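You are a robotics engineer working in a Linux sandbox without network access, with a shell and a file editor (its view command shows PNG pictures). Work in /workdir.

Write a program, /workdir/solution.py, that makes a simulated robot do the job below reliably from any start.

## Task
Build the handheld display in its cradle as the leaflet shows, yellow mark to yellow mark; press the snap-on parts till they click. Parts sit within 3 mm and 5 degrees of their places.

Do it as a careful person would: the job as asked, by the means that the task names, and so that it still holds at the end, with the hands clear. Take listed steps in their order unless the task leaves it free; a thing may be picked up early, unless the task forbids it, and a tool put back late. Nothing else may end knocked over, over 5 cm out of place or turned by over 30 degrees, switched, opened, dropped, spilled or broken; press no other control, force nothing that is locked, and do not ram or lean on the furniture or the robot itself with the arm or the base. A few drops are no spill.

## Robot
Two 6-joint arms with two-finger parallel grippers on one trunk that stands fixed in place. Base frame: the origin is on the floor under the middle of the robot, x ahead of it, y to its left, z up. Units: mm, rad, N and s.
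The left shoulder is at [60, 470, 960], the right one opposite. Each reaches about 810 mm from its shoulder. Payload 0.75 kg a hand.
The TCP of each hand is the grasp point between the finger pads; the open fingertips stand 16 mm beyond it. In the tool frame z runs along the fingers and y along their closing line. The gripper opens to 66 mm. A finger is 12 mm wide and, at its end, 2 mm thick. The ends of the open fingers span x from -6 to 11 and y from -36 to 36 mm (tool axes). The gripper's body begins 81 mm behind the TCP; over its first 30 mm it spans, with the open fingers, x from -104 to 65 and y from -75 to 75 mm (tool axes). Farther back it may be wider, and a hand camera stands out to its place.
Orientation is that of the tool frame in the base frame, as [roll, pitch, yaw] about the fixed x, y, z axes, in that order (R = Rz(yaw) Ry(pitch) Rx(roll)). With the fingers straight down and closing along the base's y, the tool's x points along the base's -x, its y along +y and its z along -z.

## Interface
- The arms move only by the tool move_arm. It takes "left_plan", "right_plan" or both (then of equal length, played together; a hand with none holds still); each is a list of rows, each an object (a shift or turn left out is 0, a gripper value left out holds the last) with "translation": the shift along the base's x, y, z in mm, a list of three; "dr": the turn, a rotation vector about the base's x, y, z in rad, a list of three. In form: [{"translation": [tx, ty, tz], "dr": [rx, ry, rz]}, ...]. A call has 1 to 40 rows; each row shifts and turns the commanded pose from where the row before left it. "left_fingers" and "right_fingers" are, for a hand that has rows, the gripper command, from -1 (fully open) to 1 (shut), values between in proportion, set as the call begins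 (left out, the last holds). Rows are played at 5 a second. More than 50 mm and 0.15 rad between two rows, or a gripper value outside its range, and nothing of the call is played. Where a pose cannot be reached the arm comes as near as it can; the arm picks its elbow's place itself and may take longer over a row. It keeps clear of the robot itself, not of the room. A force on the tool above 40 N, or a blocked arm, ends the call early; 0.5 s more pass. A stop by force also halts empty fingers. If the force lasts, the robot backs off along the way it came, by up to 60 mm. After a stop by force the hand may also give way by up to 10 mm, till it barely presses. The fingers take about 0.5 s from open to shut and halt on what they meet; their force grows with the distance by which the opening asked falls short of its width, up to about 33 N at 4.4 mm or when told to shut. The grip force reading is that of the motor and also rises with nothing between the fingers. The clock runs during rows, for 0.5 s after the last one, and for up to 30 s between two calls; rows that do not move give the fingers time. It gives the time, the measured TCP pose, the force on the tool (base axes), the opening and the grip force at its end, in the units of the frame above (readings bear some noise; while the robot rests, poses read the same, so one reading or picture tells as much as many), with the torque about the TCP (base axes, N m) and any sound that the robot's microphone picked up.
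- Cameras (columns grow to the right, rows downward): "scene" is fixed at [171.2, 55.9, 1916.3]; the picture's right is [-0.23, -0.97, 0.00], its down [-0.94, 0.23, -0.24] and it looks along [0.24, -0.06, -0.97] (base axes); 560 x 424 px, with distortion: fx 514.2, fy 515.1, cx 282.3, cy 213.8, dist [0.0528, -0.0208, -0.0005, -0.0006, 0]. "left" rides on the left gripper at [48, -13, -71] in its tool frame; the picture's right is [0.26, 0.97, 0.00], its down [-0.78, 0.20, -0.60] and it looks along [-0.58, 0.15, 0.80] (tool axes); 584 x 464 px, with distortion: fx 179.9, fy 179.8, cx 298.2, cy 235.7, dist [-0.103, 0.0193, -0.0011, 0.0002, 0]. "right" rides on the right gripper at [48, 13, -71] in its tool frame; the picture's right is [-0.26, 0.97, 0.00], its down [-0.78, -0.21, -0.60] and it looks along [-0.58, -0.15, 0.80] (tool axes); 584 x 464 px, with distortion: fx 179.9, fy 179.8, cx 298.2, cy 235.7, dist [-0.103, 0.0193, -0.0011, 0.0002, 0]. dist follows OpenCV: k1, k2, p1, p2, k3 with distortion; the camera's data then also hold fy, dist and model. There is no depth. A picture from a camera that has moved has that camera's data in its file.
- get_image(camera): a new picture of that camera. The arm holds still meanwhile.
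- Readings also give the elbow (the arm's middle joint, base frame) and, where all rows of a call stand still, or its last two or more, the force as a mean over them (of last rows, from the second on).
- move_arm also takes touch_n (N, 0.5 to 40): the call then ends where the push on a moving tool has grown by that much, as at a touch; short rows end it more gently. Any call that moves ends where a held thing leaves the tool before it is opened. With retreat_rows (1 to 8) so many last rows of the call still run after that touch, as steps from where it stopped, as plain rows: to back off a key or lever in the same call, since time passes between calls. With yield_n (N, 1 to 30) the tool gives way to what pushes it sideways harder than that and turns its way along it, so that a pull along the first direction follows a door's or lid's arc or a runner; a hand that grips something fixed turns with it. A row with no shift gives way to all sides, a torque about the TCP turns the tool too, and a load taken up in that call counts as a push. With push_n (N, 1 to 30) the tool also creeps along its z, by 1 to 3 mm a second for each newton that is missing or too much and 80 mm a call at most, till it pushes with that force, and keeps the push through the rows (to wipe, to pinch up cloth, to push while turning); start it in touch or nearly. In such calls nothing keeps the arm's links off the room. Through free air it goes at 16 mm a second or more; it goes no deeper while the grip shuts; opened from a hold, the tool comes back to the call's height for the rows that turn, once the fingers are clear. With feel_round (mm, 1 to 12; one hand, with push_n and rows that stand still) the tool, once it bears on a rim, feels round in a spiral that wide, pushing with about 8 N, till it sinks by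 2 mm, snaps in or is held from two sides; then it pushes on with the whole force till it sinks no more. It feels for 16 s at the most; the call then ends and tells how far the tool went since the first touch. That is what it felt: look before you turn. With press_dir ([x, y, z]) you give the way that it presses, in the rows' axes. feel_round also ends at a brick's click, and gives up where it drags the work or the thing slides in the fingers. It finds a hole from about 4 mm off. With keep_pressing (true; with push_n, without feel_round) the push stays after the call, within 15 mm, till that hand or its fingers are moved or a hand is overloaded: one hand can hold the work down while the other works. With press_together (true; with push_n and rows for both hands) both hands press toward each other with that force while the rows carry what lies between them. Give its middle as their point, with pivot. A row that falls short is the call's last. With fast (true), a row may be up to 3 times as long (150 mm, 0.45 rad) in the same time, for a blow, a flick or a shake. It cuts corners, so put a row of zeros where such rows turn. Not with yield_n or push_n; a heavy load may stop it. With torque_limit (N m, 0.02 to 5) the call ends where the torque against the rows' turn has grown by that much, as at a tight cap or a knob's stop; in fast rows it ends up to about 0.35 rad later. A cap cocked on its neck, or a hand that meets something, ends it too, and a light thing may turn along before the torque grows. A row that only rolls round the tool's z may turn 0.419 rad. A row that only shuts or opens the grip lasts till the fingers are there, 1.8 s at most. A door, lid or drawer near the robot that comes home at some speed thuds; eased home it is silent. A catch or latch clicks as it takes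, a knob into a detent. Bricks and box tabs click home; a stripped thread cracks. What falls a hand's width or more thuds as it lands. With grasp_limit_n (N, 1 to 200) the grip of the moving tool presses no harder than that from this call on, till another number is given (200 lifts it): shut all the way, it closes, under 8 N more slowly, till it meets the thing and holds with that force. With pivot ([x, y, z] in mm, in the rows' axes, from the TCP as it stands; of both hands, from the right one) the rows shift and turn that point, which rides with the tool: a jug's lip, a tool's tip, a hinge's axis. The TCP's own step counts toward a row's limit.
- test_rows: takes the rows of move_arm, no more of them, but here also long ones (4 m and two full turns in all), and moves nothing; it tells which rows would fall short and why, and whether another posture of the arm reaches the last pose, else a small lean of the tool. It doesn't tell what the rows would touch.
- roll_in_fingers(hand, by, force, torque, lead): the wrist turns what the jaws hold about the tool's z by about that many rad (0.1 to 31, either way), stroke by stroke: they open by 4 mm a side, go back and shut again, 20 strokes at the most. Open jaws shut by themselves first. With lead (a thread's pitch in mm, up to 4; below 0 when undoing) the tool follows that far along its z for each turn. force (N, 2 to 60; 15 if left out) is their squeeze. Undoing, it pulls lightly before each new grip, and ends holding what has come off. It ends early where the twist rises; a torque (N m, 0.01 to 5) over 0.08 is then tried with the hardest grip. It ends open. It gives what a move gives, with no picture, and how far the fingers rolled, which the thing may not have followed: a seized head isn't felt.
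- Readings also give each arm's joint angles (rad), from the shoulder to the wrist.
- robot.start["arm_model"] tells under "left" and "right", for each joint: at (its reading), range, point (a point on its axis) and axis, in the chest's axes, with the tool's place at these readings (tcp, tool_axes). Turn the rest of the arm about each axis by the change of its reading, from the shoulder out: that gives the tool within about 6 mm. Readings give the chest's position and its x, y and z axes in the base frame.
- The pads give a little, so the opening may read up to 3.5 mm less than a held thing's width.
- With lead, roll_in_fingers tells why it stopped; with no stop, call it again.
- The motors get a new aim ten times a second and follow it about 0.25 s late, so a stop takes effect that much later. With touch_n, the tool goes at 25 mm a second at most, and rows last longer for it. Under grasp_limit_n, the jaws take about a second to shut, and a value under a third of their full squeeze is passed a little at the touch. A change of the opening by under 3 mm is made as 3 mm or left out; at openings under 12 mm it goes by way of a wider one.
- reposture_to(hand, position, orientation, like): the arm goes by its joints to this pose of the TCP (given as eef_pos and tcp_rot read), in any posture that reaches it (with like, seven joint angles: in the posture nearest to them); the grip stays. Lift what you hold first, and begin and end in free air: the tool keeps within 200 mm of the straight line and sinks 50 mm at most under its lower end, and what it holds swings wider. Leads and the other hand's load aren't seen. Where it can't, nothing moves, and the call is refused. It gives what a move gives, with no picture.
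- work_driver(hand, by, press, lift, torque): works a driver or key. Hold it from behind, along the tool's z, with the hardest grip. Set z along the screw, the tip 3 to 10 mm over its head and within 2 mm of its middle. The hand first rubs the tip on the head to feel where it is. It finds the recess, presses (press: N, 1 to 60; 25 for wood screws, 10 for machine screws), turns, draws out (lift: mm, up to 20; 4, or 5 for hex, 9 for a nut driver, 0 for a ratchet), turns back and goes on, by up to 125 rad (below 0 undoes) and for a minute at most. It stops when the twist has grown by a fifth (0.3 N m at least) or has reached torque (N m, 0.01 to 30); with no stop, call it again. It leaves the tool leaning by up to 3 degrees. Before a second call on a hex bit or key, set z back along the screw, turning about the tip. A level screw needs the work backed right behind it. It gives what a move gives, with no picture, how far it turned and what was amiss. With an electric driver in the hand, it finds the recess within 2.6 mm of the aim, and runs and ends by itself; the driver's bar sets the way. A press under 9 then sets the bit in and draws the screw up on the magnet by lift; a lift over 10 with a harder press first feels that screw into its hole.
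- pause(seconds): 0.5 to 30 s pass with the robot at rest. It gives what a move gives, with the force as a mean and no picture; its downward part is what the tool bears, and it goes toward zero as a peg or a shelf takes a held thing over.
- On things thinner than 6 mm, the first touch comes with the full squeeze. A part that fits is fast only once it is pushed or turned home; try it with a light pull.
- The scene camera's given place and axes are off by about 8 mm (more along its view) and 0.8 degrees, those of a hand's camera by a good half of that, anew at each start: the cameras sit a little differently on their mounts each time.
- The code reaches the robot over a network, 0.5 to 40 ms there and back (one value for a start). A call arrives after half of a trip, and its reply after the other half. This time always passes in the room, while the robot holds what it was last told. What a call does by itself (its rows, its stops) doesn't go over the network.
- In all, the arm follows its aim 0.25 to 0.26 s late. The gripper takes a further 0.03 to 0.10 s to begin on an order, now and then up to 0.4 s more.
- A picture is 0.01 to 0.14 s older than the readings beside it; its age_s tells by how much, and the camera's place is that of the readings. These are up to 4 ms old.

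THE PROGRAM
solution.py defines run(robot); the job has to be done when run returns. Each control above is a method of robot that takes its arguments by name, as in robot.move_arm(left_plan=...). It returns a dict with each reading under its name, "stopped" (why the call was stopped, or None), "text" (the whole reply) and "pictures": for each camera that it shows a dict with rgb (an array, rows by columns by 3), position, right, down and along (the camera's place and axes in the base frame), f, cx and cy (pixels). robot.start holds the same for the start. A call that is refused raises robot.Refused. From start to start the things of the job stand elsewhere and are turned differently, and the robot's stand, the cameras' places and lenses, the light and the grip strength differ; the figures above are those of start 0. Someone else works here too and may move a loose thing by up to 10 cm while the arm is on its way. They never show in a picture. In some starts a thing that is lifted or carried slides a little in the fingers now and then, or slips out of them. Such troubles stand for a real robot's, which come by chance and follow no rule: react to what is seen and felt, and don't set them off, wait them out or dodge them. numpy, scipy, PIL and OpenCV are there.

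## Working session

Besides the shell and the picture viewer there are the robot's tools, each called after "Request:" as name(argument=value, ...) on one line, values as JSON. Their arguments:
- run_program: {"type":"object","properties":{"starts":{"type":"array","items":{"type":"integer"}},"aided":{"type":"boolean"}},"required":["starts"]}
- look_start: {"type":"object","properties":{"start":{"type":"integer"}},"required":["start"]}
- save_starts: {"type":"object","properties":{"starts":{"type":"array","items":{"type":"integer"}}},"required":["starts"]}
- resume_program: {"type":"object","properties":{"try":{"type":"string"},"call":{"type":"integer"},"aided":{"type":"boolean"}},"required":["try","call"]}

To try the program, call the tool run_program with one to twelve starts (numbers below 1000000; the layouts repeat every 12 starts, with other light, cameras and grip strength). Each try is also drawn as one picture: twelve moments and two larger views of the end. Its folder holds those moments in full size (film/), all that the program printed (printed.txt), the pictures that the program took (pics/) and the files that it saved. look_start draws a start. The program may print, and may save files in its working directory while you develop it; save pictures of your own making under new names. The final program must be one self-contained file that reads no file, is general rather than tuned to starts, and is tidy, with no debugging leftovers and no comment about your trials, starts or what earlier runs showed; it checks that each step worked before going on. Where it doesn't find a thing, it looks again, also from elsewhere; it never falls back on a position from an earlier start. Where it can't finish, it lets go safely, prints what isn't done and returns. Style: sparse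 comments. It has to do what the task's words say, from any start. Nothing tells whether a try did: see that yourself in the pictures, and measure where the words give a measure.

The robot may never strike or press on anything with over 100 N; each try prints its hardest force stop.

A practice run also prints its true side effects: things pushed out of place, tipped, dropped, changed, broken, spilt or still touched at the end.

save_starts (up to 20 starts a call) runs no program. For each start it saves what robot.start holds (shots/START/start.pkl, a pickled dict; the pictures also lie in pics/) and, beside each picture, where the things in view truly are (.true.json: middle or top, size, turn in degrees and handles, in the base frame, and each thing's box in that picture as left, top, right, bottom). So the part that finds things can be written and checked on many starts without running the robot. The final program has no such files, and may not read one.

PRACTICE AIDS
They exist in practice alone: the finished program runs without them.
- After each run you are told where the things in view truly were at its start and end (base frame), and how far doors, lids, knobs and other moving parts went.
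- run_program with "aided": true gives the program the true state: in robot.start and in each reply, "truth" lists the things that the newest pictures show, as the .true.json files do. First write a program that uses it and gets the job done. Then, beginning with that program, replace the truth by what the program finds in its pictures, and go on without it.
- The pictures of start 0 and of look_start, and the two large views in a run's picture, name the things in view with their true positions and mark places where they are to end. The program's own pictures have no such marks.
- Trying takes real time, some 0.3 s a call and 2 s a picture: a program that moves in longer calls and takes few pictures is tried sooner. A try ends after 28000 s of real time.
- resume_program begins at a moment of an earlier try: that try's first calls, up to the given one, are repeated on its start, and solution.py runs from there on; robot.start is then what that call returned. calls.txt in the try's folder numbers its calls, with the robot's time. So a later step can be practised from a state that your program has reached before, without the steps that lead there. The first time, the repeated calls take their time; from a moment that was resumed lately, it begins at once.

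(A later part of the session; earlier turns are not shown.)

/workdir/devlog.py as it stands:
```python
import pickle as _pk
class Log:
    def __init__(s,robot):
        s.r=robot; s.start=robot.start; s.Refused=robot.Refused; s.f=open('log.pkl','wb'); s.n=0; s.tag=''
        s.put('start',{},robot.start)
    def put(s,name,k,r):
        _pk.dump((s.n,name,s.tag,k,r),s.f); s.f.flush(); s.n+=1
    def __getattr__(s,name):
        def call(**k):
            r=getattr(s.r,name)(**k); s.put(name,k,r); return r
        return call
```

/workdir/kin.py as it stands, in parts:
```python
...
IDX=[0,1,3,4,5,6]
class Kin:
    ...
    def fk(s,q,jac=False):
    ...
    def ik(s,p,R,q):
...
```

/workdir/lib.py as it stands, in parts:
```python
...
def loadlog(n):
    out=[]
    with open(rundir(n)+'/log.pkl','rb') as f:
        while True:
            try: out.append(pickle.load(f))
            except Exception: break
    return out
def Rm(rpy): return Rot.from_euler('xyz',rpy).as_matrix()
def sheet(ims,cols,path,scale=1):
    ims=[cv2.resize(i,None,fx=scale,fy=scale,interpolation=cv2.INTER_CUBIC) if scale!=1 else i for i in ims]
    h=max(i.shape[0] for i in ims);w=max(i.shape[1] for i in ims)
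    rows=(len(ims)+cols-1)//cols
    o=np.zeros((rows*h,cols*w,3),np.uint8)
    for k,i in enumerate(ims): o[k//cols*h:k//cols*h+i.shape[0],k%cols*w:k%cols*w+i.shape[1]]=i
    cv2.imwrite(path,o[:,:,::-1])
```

```bash
cd /workdir; cat >> lib.py <<'EOF'
def plot(panels,path,W=1500,H=170):
    cols=[(0,0,200),(200,0,0),(0,140,0),(0,140,200),(160,0,160),(90,90,90)]
    out=[]
    for P in panels:
        im=np.full((H,W,3),255,np.uint8)
        P=[np.array(s,float) for s in P]; P=[np.c_[np.arange(len(s)),s] if s.ndim==1 else s for s in P]
        A=np.vstack(P);lo=np.nanmin(A,0);hi=np.nanmax(A,0)+1e-9
        f=lambda s:np.c_[50+(s[:,0]-lo[0])/(hi[0]-lo[0])*(W-60),H-8-(s[:,1]-lo[1])/(hi[1]-lo[1])*(H-16)]
        st=10**np.floor(np.log10((hi[1]-lo[1])/2.0));st*= 1 if (hi[1]-lo[1])/st<8 else 2 if (hi[1]-lo[1])/st<14 else 5
        for v in np.arange(np.ceil(lo[1]/st)*st,hi[1],st):
            y=int(f(np.array([[0,v]]))[0,1]);cv2.line(im,(50,y),(W,y),(220,220,220));cv2.putText(im,'%g'%round(v,4),(2,y+4),0,0.4,(0,0,0))
        for s,c in zip(P,cols):
            q=f(s).astype(np.int32);cv2.polylines(im,[q],False,c,1,cv2.LINE_AA)
            for x in q: cv2.circle(im,tuple(map(int,x)),1,c,-1)
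        im[-1]=0;out.append(im)
    cv2.imwrite(path,np.vstack(out))
EOF
cat > plot3.py <<'EOF'
from lib import *; from kin import *
import sys
L=loadlog(int(sys.argv[1])); st=L[0][4]; k=Kin(st,'right')
J=[];QC=[];QM=[]
for n,name,tag,a,r in L[1:]:
    if not isinstance(tag,tuple): continue
    q=np.array(r['right_joint angles'])[IDX]
    J.append(tag[0]);QC.append(tag[1]);QM.append(k.ik(np.array(r['right_eef_pos']),Rm(r['right_tcp_rot']),q))
J=np.array(J);QC=np.array(QC);QM=np.array(QM)
plot([[(QC[:,j]-QC[0,j])*1000,(QM[:,j]-QC[0,j])*1000] for j in range(6)],'tmp/a.png')
EOF
python3 plot3.py 7
```

```text
(no output)
```

View /workdir/tmp/a.png

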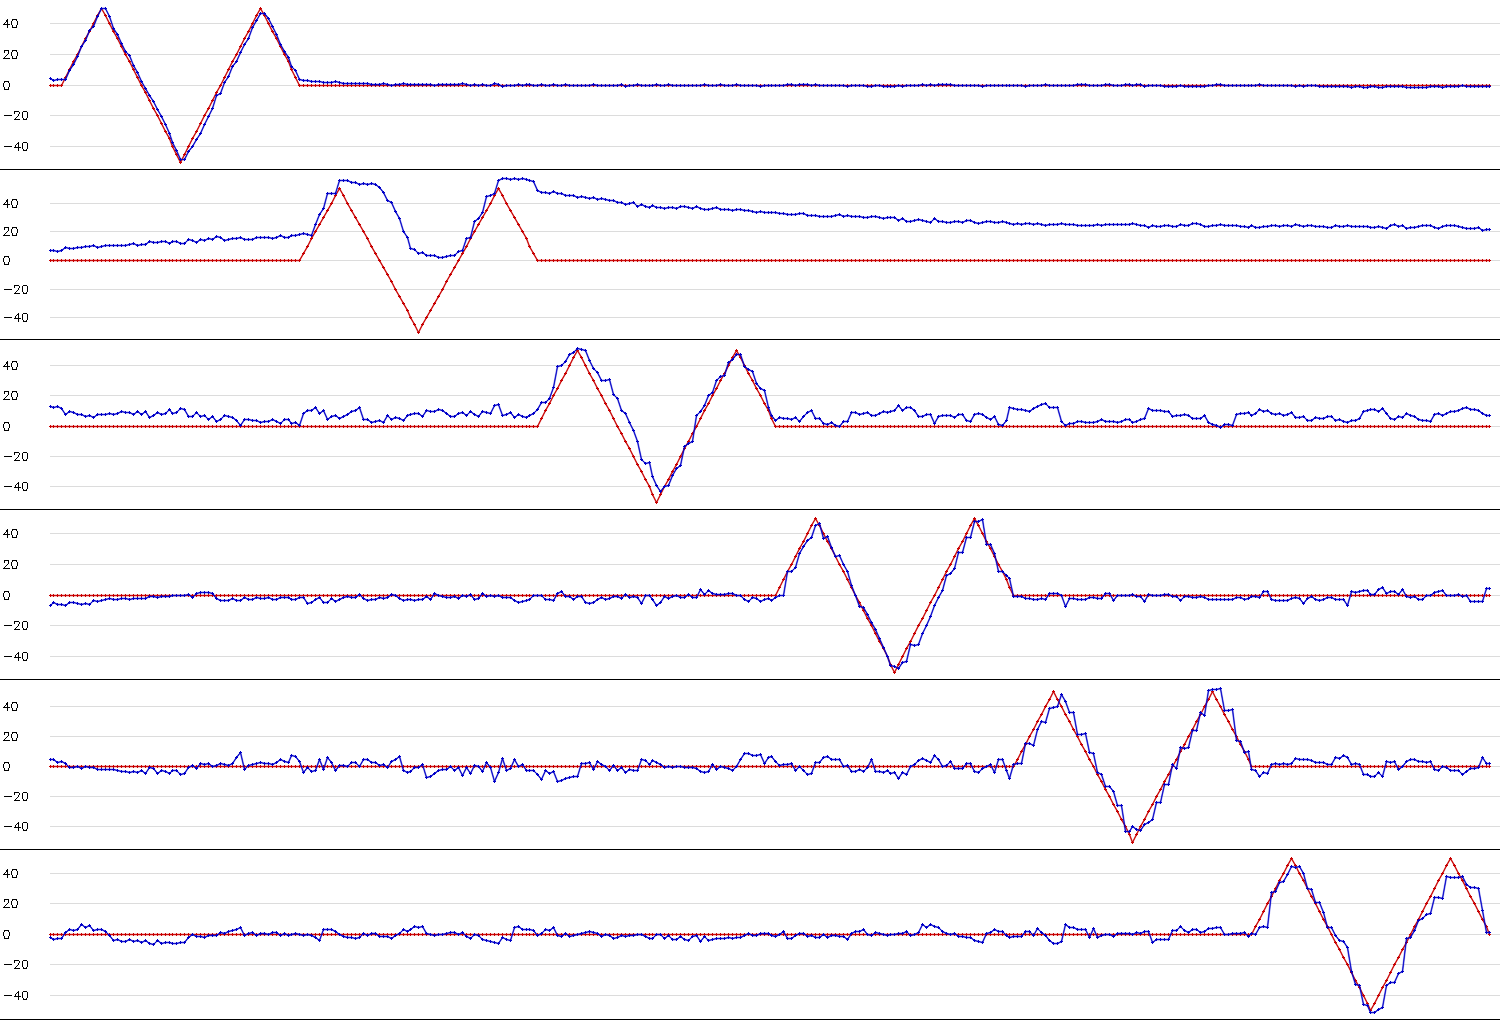

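```bash
cd /workdir; cat >> plot3.py <<'EOF'
E=np.array([k.fk(m)[0]-k.fk(c)[0] for m,c in zip(QM,QC)])
W=np.array([np.degrees(Rot.from_matrix(k.fk(m)[1]@k.fk(c)[1].T).as_rotvec()) for m,c in zip(QM,QC)])
F=np.array([r['right_contact_force'] for n,name,tag,a,r in L[1:] if isinstance(tag,tuple)])
plot([[E[:,0]],[E[:,1]],[E[:,2]],list(W.T),list(F.T)],'tmp/a.png')
np.set_printoptions(precision=1,suppress=True,linewidth=200)
print((QM-QC)[:12]*1000); print((QM-QC)[250:275]*1000)
EOF
python3 plot3.py 7
```

```text
[[ 4.   6.7 12.9 -6.9  4.5 -2.1]
 [ 3.2  6.7 12.1 -4.9  4.6 -3.5]
 [ 3.6  6.1 12.8 -6.   2.6 -2.6]
 [ 3.4  6.6 11.5 -6.1  3.4 -2.5]
 [-1.6  8.6  7.9 -6.7  2.4  1. ]
 [-0.4  8.   9.4 -5.1 -0.5  2.9]
 [-1.7  8.5  8.8 -5.1 -0.3  2.6]
 [-1.7  8.9  7.5 -5.2  0.5  2.9]
 [ 0.   8.7  7.9 -6.  -1.1  6.6]
 [-1.4  9.6  6.6 -5.6  0.2  4.4]
 [ 0.1  9.5  6.8 -5.9 -0.4  5.9]
 [-2.3 10.5  5.8 -3.3 -0.5  2.3]]
[[ -0.3  24.9  14.5  -2.   -4.6   1.4]
 [  0.   24.5  14.8  -2.7 -10.3  -0.7]
 [ -0.4  24.8  12.6   1.   -6.6  -4.2]
 [ -0.5  24.9  12.1   1.2 -10.4  -6. ]
 [ -0.5  24.8  12.    1.2  -5.2  -5.9]
 [ -0.6  25.5   3.2  -0.3   8.   -4.4]
 [ -0.2  24.7   0.7  -7.7   8.5   6.3]
 [ -0.6  24.7   1.8  -2.4   5.9   4.5]
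 [ -0.6  24.7   1.8  -2.4  10.9   4.5]
 [  0.1  24.2   3.   -3.    1.4   3.1]
 [  0.1  24.3   3.1  -3.    6.2   3. ]
 [  0.   24.3   2.3  -3.1  12.    3.2]
 [ -0.4  24.4   2.5  -1.7   4.5  -1.9]
 [ -0.4  24.4   2.6  -1.7   9.    3.5]
 [ -0.4  25.    3.   -2.3   1.4  -2.1]
 [ -0.4  24.3   4.6  -2.5   4.8  -0.4]
 [  0.3  25.2   3.1   1.2   1.7   0.1]
 [  0.1  25.3   2.9   1.3   6.8  -0.1]
 [ -0.6  25.    2.9  -3.8   8.7  -1.6]
 [ -0.2  25.2   2.7  -0.3   4.3   0.6]
 [ -0.3  25.    3.2  -0.2   9.1   0.3]
 [  0.1  24.9   4.7  -0.5  -3.2   0.4]
 [  0.1  24.9   4.7  -0.5   1.8   0.4]
 [ -0.3  25.5   2.6   0.3  10.1   0.1]
 [  0.1  24.9   3.3  -0.9   3.1   1.1]]
```

View /workdir/tmp/a.png

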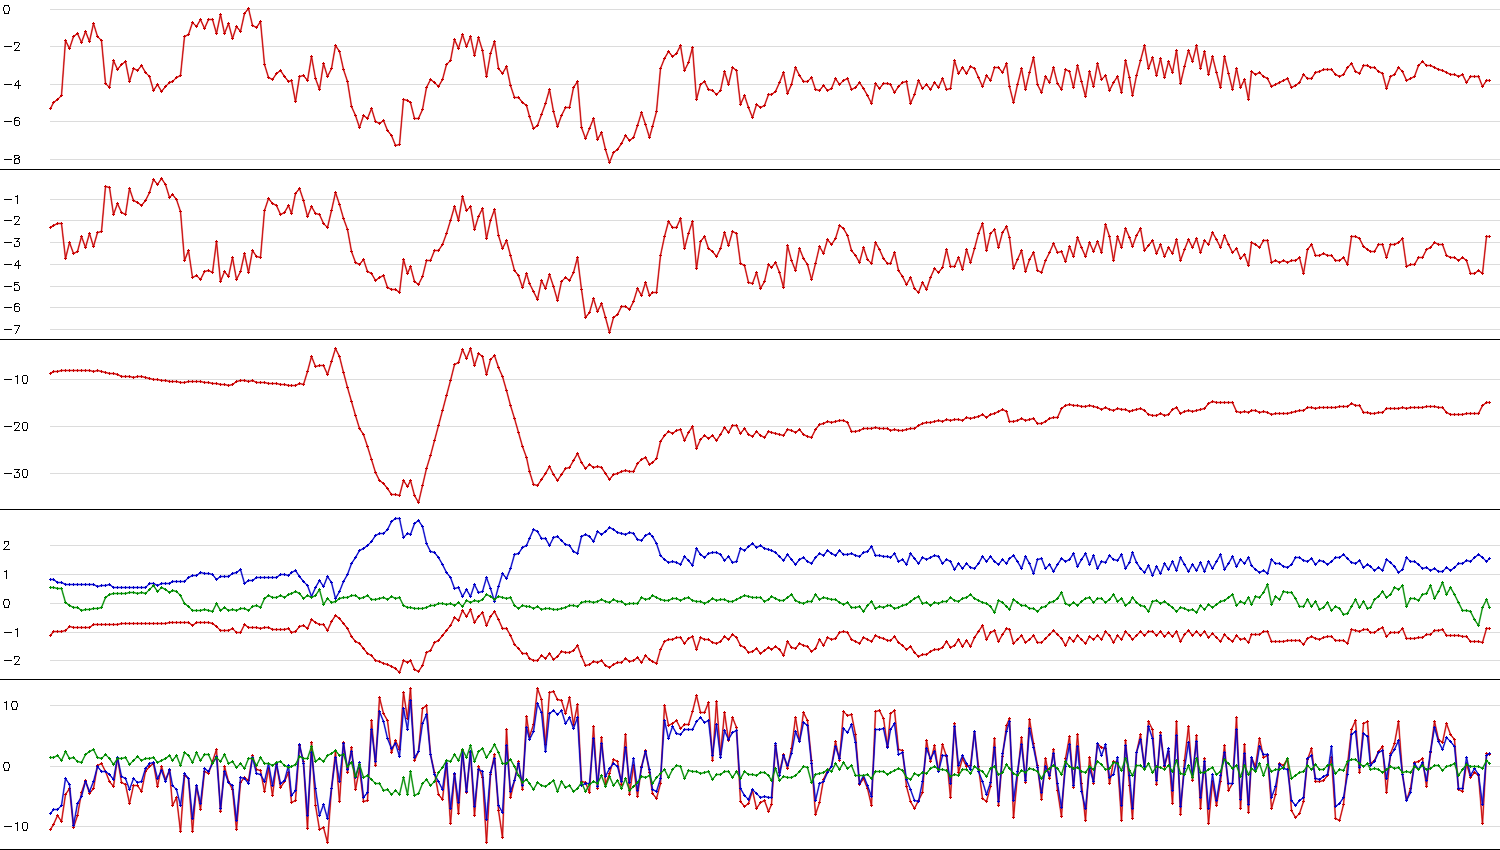

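```bash
cd /workdir
cat > exp4.py <<'EOF'
def Rm(rpy): return Rot.from_euler('xyz',rpy).as_matrix()
DOWN=np.diag([-1.,1,-1])
def toolR(az,tilt):
    return Rot.from_euler('z',az+180,degrees=True).as_matrix()@Rot.from_euler('y',tilt,degrees=True).as_matrix()@DOWN
def run(robot):
    robot=Log(robot)
    S={'r':robot.start}
    K={h:Kin(robot.start,h) for h in('left','right')}
    def pose(h): return np.array(S['r'][h+'_eef_pos']),Rm(S['r'][h+'_tcp_rot'])
    C={}
    def rep(h,p,R):
        S['r']=robot.reposture_to(hand=h,position=list(map(float,p)),orientation=Rot.from_matrix(R).as_euler('xyz').tolist()); C[h]=(np.array(p,float),R)
    def goto(h,p,R,hold=0,**k):
        p0,R0=C[h]
        d=np.array(p)-p0; w=Rot.from_matrix(R@R0.T).as_rotvec()
        n=int(max(np.linalg.norm(d)/40,np.linalg.norm(w)/0.14))+1
        r=robot.move_arm(**{h+'_plan':[{'translation':(d/n).tolist(),'dr':(w/n).tolist()}]*n+[{}]*hold},**k)
        S['r']=r; C[h]=(np.array(p,float),R)
        if 'reach' in r['text'] or r['stopped']: print(h,p,'REACH',r['stopped']); C[h]=pose(h)
        return r
    def look(h,tag,x,y,z,az,tilt,ztip,off=25):
        R=toolR(az,tilt)
        s=-1 if h=='left' else 1
        cam=R@np.array([48,13*s,-71]); tip=R@np.array([2,0,16])
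        pz=ztip-tip[2]
        a=np.radians(36-off); d=R@np.array([-np.sin(a),-.15*s,np.cos(a)])
        c=np.array([x,y,z])-d*(z-(pz+cam[2]))/d[2]
        p=c-cam
        w=p-R[:,2]*200-np.array([60,-470*s,960])
        q=K[h].ik(p,R,np.array(S['r'][h+'_joint angles'])[IDX])
        if np.linalg.norm(w)>598 or abs(q[5])>3 or q[1]>1.2: print('skip',tag,az,tilt); return
        p0,R0=C[h]
        if p0[2]<p[2]+45: goto(h,[p0[0],p0[1],p[2]+60],R0)
        goto(h,p+[0,0,55],R)
        goto(h,p+[0,0,6],R,hold=1)
        robot.tag=tag
        robot.get_image(camera=h)
    rep('left',[300,350,950],toolR(-150,0))
    rep('right',[400,-300,950],toolR(180,0))
    for az,tilt in ((-120,-12),(180,-12),(110,0),(75,22)):
        goto('right',[420,-300,880],toolR(az,tilt))
        look('right','shell',422,-255,750,az,tilt,778)
        look('right','shell',400,-165,750,az,tilt,778)
        look('right','cover',543,-265,762,az,tilt,778)
        look('right','cradle',500,-70,750,az,tilt,778)
        look('right','speaker',518,-354,750,az,tilt,775)
        look('right','battery',383,-391,750,az,tilt,775)
        look('right','small',635,-356,755,az,tilt,775)
    goto('right',[420,-300,900],toolR(75,22))
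    for g in (-0.5,0,0.5,1,-1):
        robot.move_arm(right_plan=[{}]*2,right_fingers=g); robot.tag='fingers'; robot.get_image(camera='right')
    goto('right',[350,-500,950],toolR(120,0))
    for az,tilt in ((120,-12),(180,-12),(-110,0),(-75,22)):
        goto('left',[420,300,900],toolR(az,tilt))
        look('left','board',477,300,765,az,tilt,800)
        look('left','board',472,375,760,az,tilt,800)
        look('left','frame',479,196,765,az,tilt,795)
        look('left','screen',564,201,760,az,tilt,785)
        look('left','bezel',646,296,758,az,tilt,780)
        look('left','cradle',500,40,750,az,tilt,785)
    goto('left',[420,300,900],toolR(-75,22))
    goto('left',[380,400,950],toolR(-150,0))
EOF
cat devlog.py kin.py exp4.py > solution.py
```

```text
(no output)
```

Request:
run_program(starts=[4])

```text
start 4: the program ran to its end; ended at 196 s after 212 calls; force stops 0; side effects: none; picture: runs/008_start4/film.png
truly, at the start (base frame, mm): back shell middle [411.0, -209.0, 752.0], turned -76.0 degrees; round speaker middle [518.0, -354.0, 745.0], turned -91.0 degrees; white spacer middle [612.0, -226.0, 752.0], turned -90.0 degrees; white spacer middle [612.0, -278.0, 752.0], turned -90.0 degrees; white spacer middle [612.0, -330.0, 752.0], turned -90.0 degrees; white spacer middle [612.0, -382.0, 752.0], turned -90.0 degrees; circuit board middle [474.0, 340.0, 771.0], turned -86.0 degrees; light guide middle [558.0, 385.0, 758.0], turned -91.0 degrees; diffuser middle [561.0, 293.0, 757.0], turned -88.0 degrees; black screen middle [564.0, 201.0, 758.0], turned -85.0 degrees; battery middle [383.0, -391.0, 745.0], turned -115.0 degrees; backlight frame middle [479.0, 196.0, 763.0], turned -88.0 degrees; steel bezel middle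 [646.0, 296.0, 756.0], turned -88.0 degrees; front cover middle [543.0, -230.0, 751.0], turned -90.0 degrees; red key cap middle [662.0, -226.0, 752.0], turned -90.0 degrees; yellow key cap middle [662.0, -278.0, 752.0], turned -90.0 degrees
truly, at the end (base frame, mm): back shell middle [411.0, -209.0, 752.0], turned -76.0 degrees; round speaker middle [518.0, -354.0, 745.0], turned -91.0 degrees; white spacer middle [612.0, -226.0, 752.0], turned -90.0 degrees; white spacer middle [612.0, -278.0, 752.0], turned -90.0 degrees; white spacer middle [612.0, -330.0, 752.0], turned -90.0 degrees; white spacer middle [601.0, -377.0, 752.0], turned -118.0 degrees; circuit board middle [474.0, 340.0, 771.0], turned -86.0 degrees; light guide middle [558.0, 385.0, 758.0], turned -91.0 degrees; diffuser middle [561.0, 293.0, 757.0], turned -88.0 degrees; black screen middle [564.0, 201.0, 758.0], turned -85.0 degrees; battery middle [383.0, -391.0, 745.0], turned -115.0 degrees; backlight frame middle [479.0, 196.0, 763.0], turned -88.0 degrees; steel bezel middle [650.0, 296.0, 757.0], turned -88.0 degrees; front cover middle [505.0, -204.0, 751.0], turned -89.0 degrees; red key cap middle [662.0, -226.0, 752.0], turned -90.0 degrees; yellow key cap middle [662.0, -278.0, 752.0], turned -90.0 degrees
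skip cradle 180 -12
skip bezel -110 0
skip cradle -110 0
```

```bash
cd /workdir; cat >> lib.py <<'EOF'
def pics(n):
    out=[];last=None
    for i,name,tag,a,r in loadlog(n):
        if 'left_eef_pos' in r: last=r
        if name=='get_image':
            h=a['camera'];p=dict(r['pictures'][h]);p.update(n=i,tag=tag,hand=h,read=last);out.append(p)
    return out
EOF
python3 -c "
from lib import *
P=pics(8)
print([(i,p['tag']) for i,p in enumerate(P)])
for t in ('shell','cover','cradle','board','frame','screen','bezel','fingers','small','speaker'):
    sheet([p['rgb'] for p in P if p['tag']==t],4,'tmp/%s.png'%t,0.75)
"
```

```text
[(0, 'shell'), (1, 'shell'), (2, 'cover'), (3, 'cradle'), (4, 'speaker'), (5, 'battery'), (6, 'small'), (7, 'shell'), (8, 'shell'), (9, 'cover'), (10, 'cradle'), (11, 'speaker'), (12, 'battery'), (13, 'small'), (14, 'shell'), (15, 'shell'), (16, 'cover'), (17, 'cradle'), (18, 'speaker'), (19, 'battery'), (20, 'small'), (21, 'shell'), (22, 'shell'), (23, 'cover'), (24, 'cradle'), (25, 'speaker'), (26, 'battery'), (27, 'small'), (28, 'fingers'), (29, 'fingers'), (30, 'fingers'), (31, 'fingers'), (32, 'fingers'), (33, 'board'), (34, 'board'), (35, 'frame'), (36, 'screen'), (37, 'bezel'), (38, 'cradle'), (39, 'board'), (40, 'board'), (41, 'frame'), (42, 'screen'), (43, 'bezel'), (44, 'board'), (45, 'board'), (46, 'frame'), (47, 'screen'), (48, 'board'), (49, 'board'), (50, 'frame'), (51, 'screen'), (52, 'bezel'), (53, 'cradle')]
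```

View /workdir/tmp/shell.png

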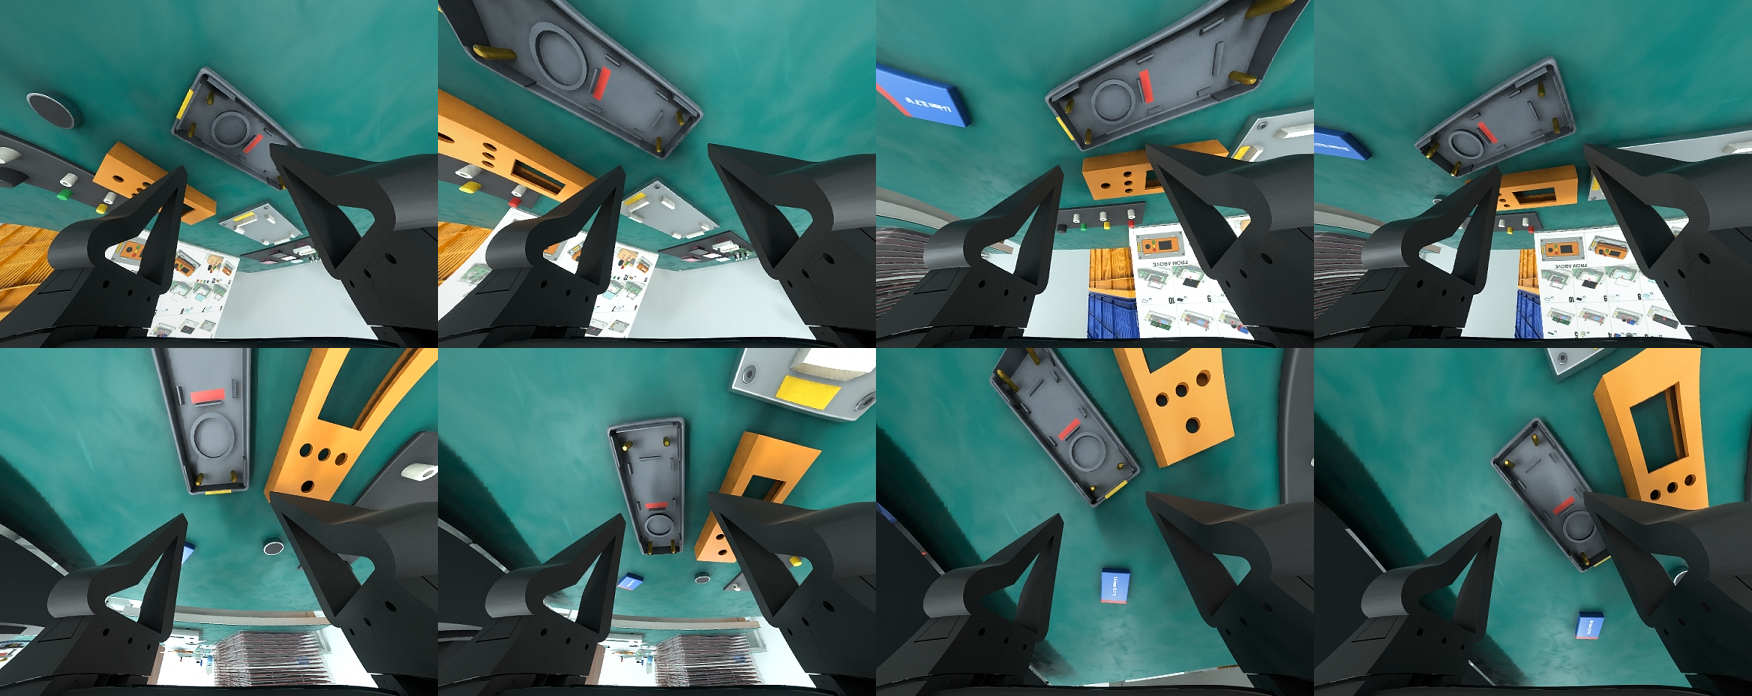

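```bash
cd /workdir; cat >> lib.py <<'EOF'
def crop(im,x0,y0,x1,y1,s=3,gamma=1.0,grid=20):
    c=im[y0:y1,x0:x1]
    c=(255*(c/255.)**gamma).astype(np.uint8)
    c=cv2.resize(c,None,fx=s,fy=s,interpolation=cv2.INTER_CUBIC)
    if grid:
        for x in range(-(-x0//grid)*grid,x1,grid):
            X=int((x-x0+.5)*s);cv2.line(c,(X,0),(X,6),(255,255,0));cv2.putText(c,str(x),(X-10,17),0,.35,(255,255,0))
        for y in range(-(-y0//grid)*grid,y1,grid):
            Y=int((y-y0+.5)*s);cv2.line(c,(0,Y),(6,Y),(255,255,0));cv2.putText(c,str(y),(8,Y+4),0,.35,(255,255,0))
    return c
EOF
python3 -c "
from lib import *
P=pics(8)
sheet([crop(P[1]['rgb'],0,0,370,220,4,.7),crop(P[7]['rgb'],214,0,584,220,4,.7)],1,'tmp/a.png')
"
```

```text
(no output)
```

View /workdir/tmp/a.png

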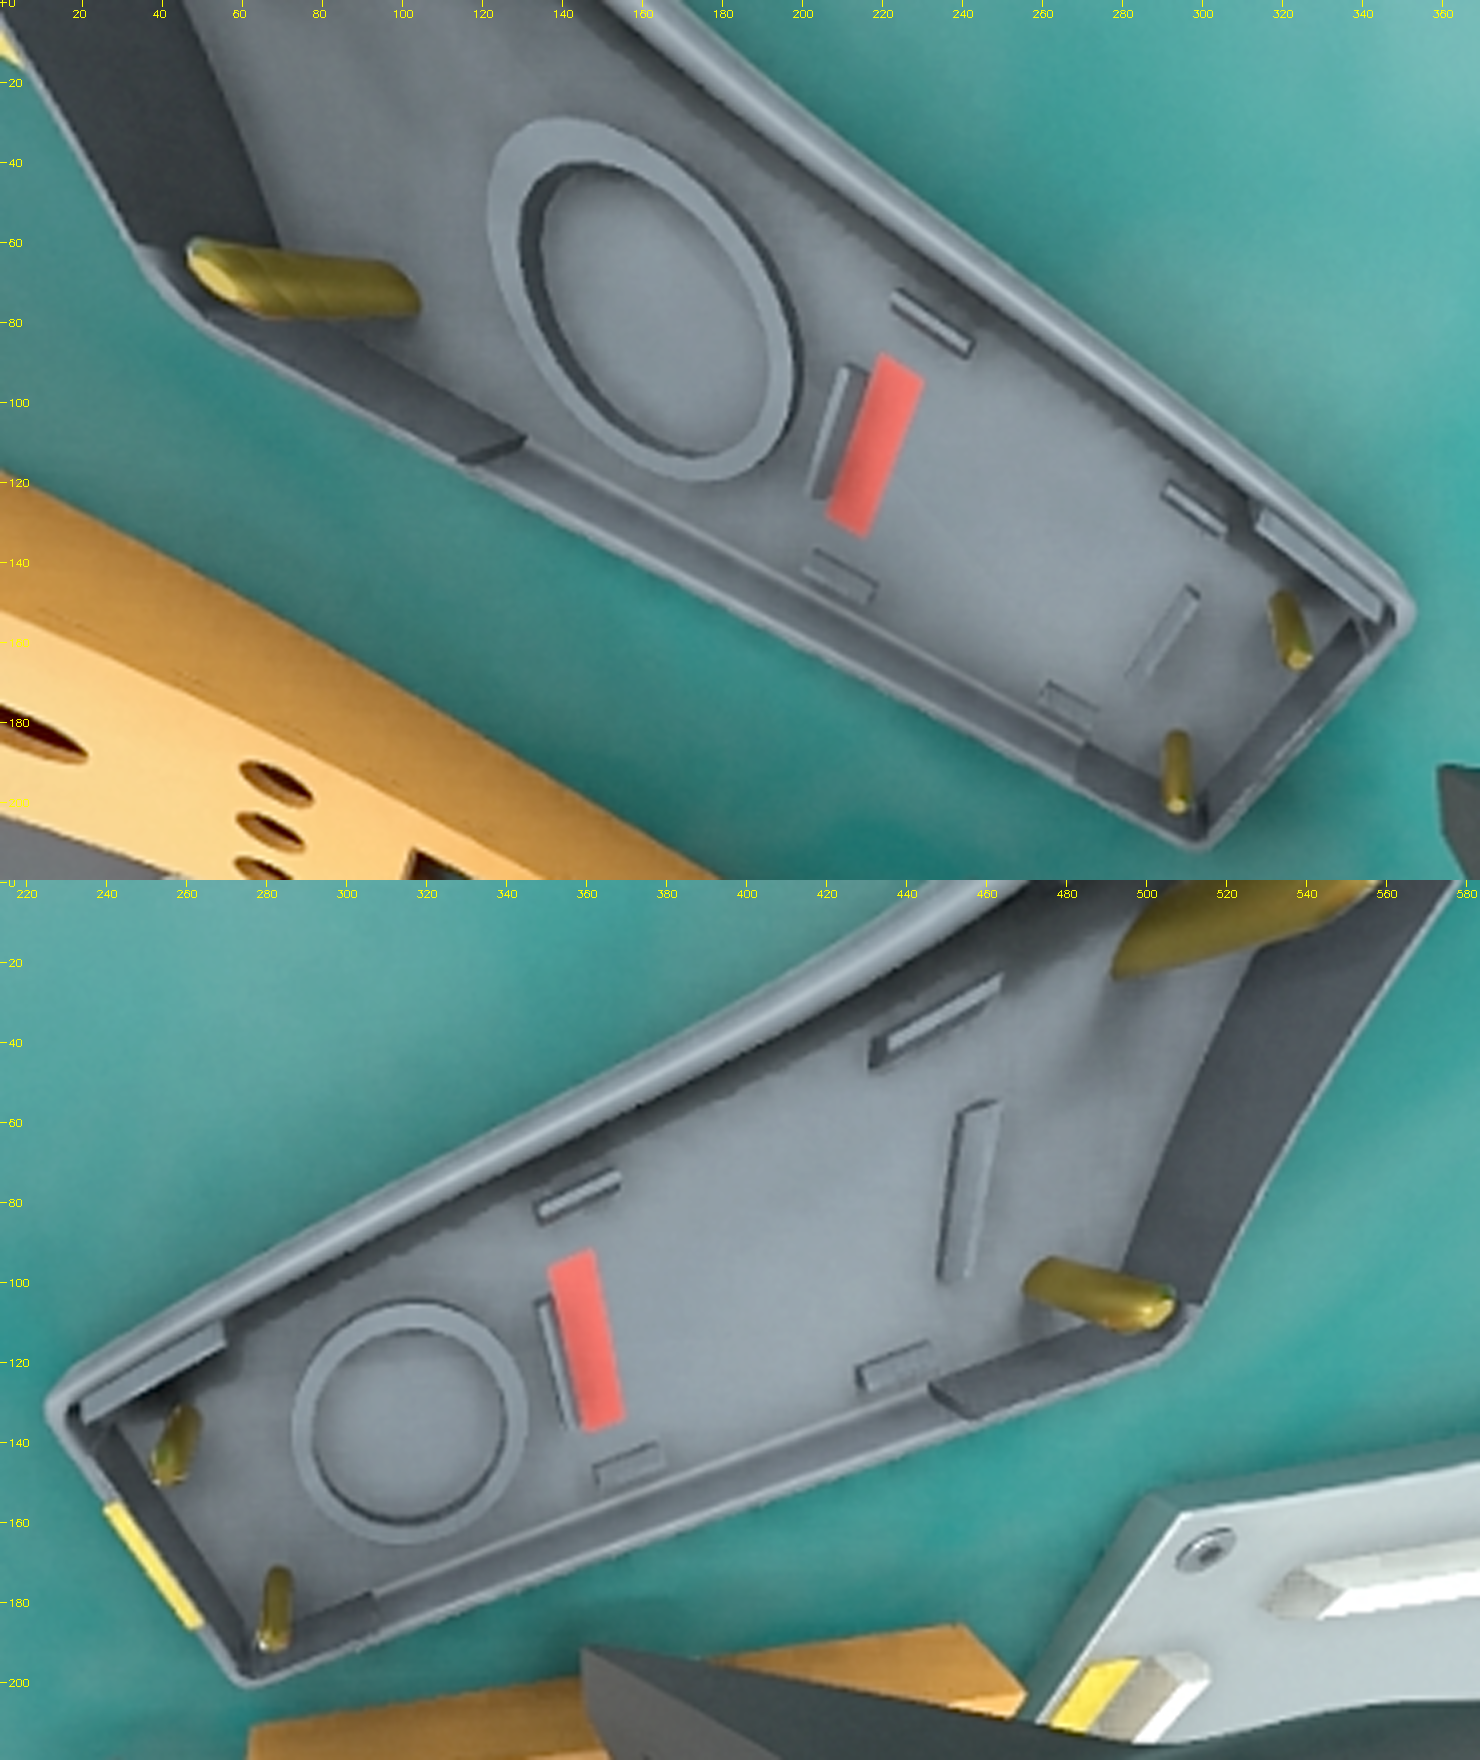

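```bash
cd /workdir; python3 -c "
from lib import *
P=pics(8)
print([P[i]['read']['right_gripper_width'] for i in range(28,33)])
sheet([crop(P[i]['rgb'],0,164,584,464,1.5,.45,40) for i in (32,28,29,30,31)]+[crop(P[2]['rgb'],0,164,584,464,1.5,.45,40)],2,'tmp/a.png')
"
```

```text
[50.0, 33.1, 16.9, 0.0, 65.5]
```

View /workdir/tmp/a.png

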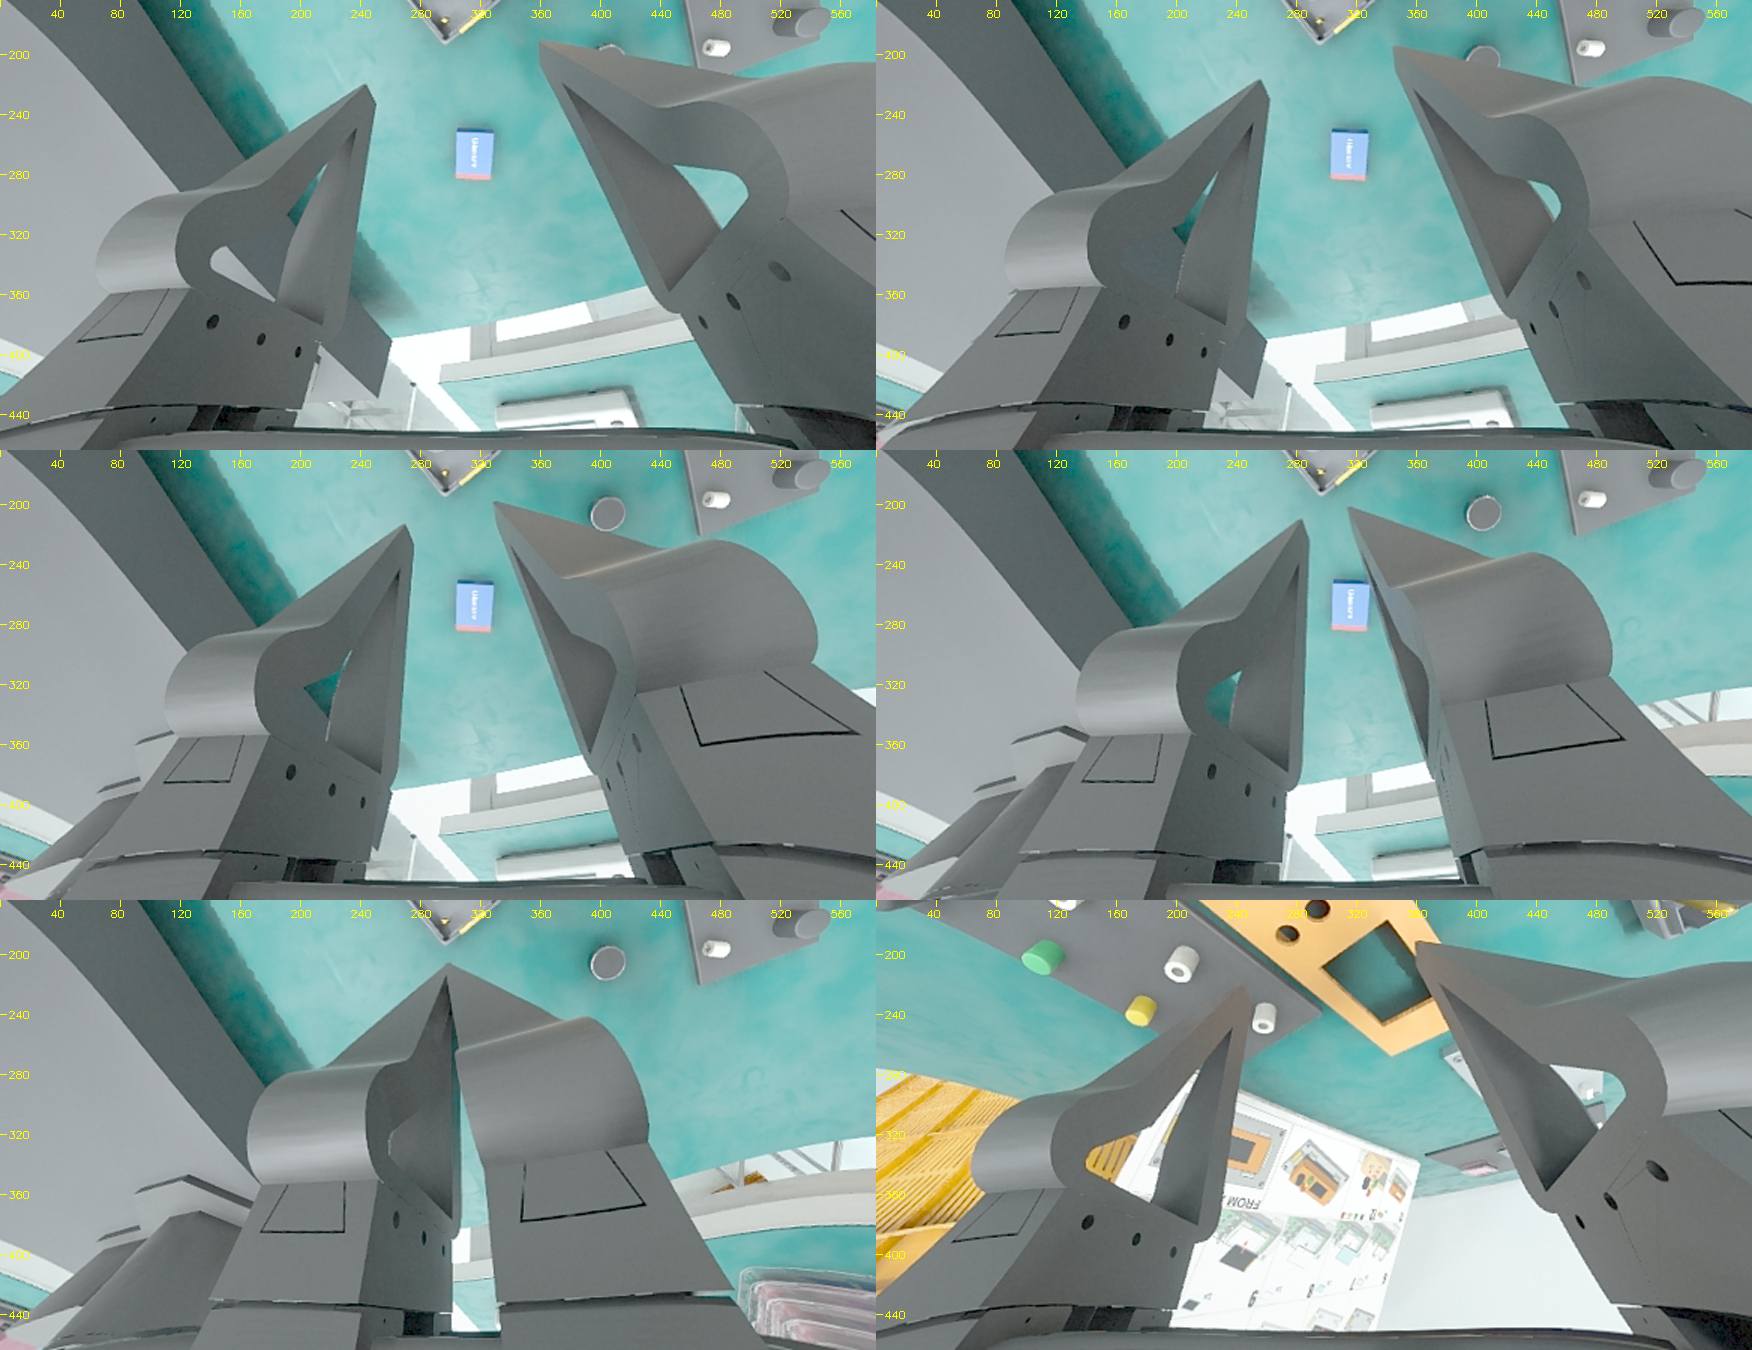

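View /workdir/tmp/board.png

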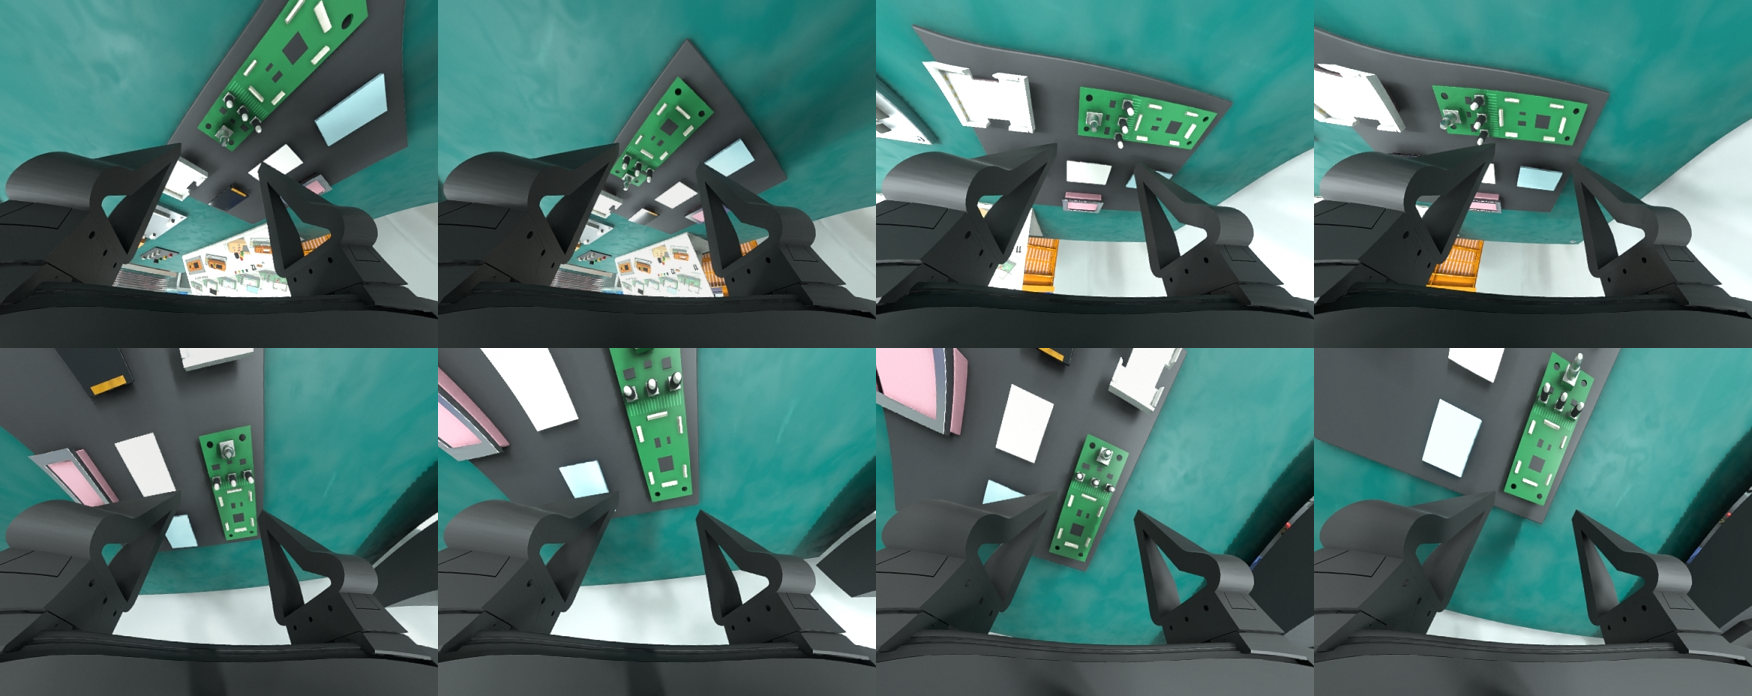

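```bash
cd /workdir; python3 -c "
from lib import *
P=pics(8)
S=np.array([p['rgb'] for p in P[:28]]).astype(np.float32)
m=S.mean(0).astype(np.uint8)
cv2.imwrite('tmp/meanfinger.png',m[:,:,::-1])
sheet([crop(m,50,200,270,450,3.8,.5,20),crop(m,340,180,584,440,3.8,.5,20)],2,'tmp/a.png')
"
```

```text
(no output)
```

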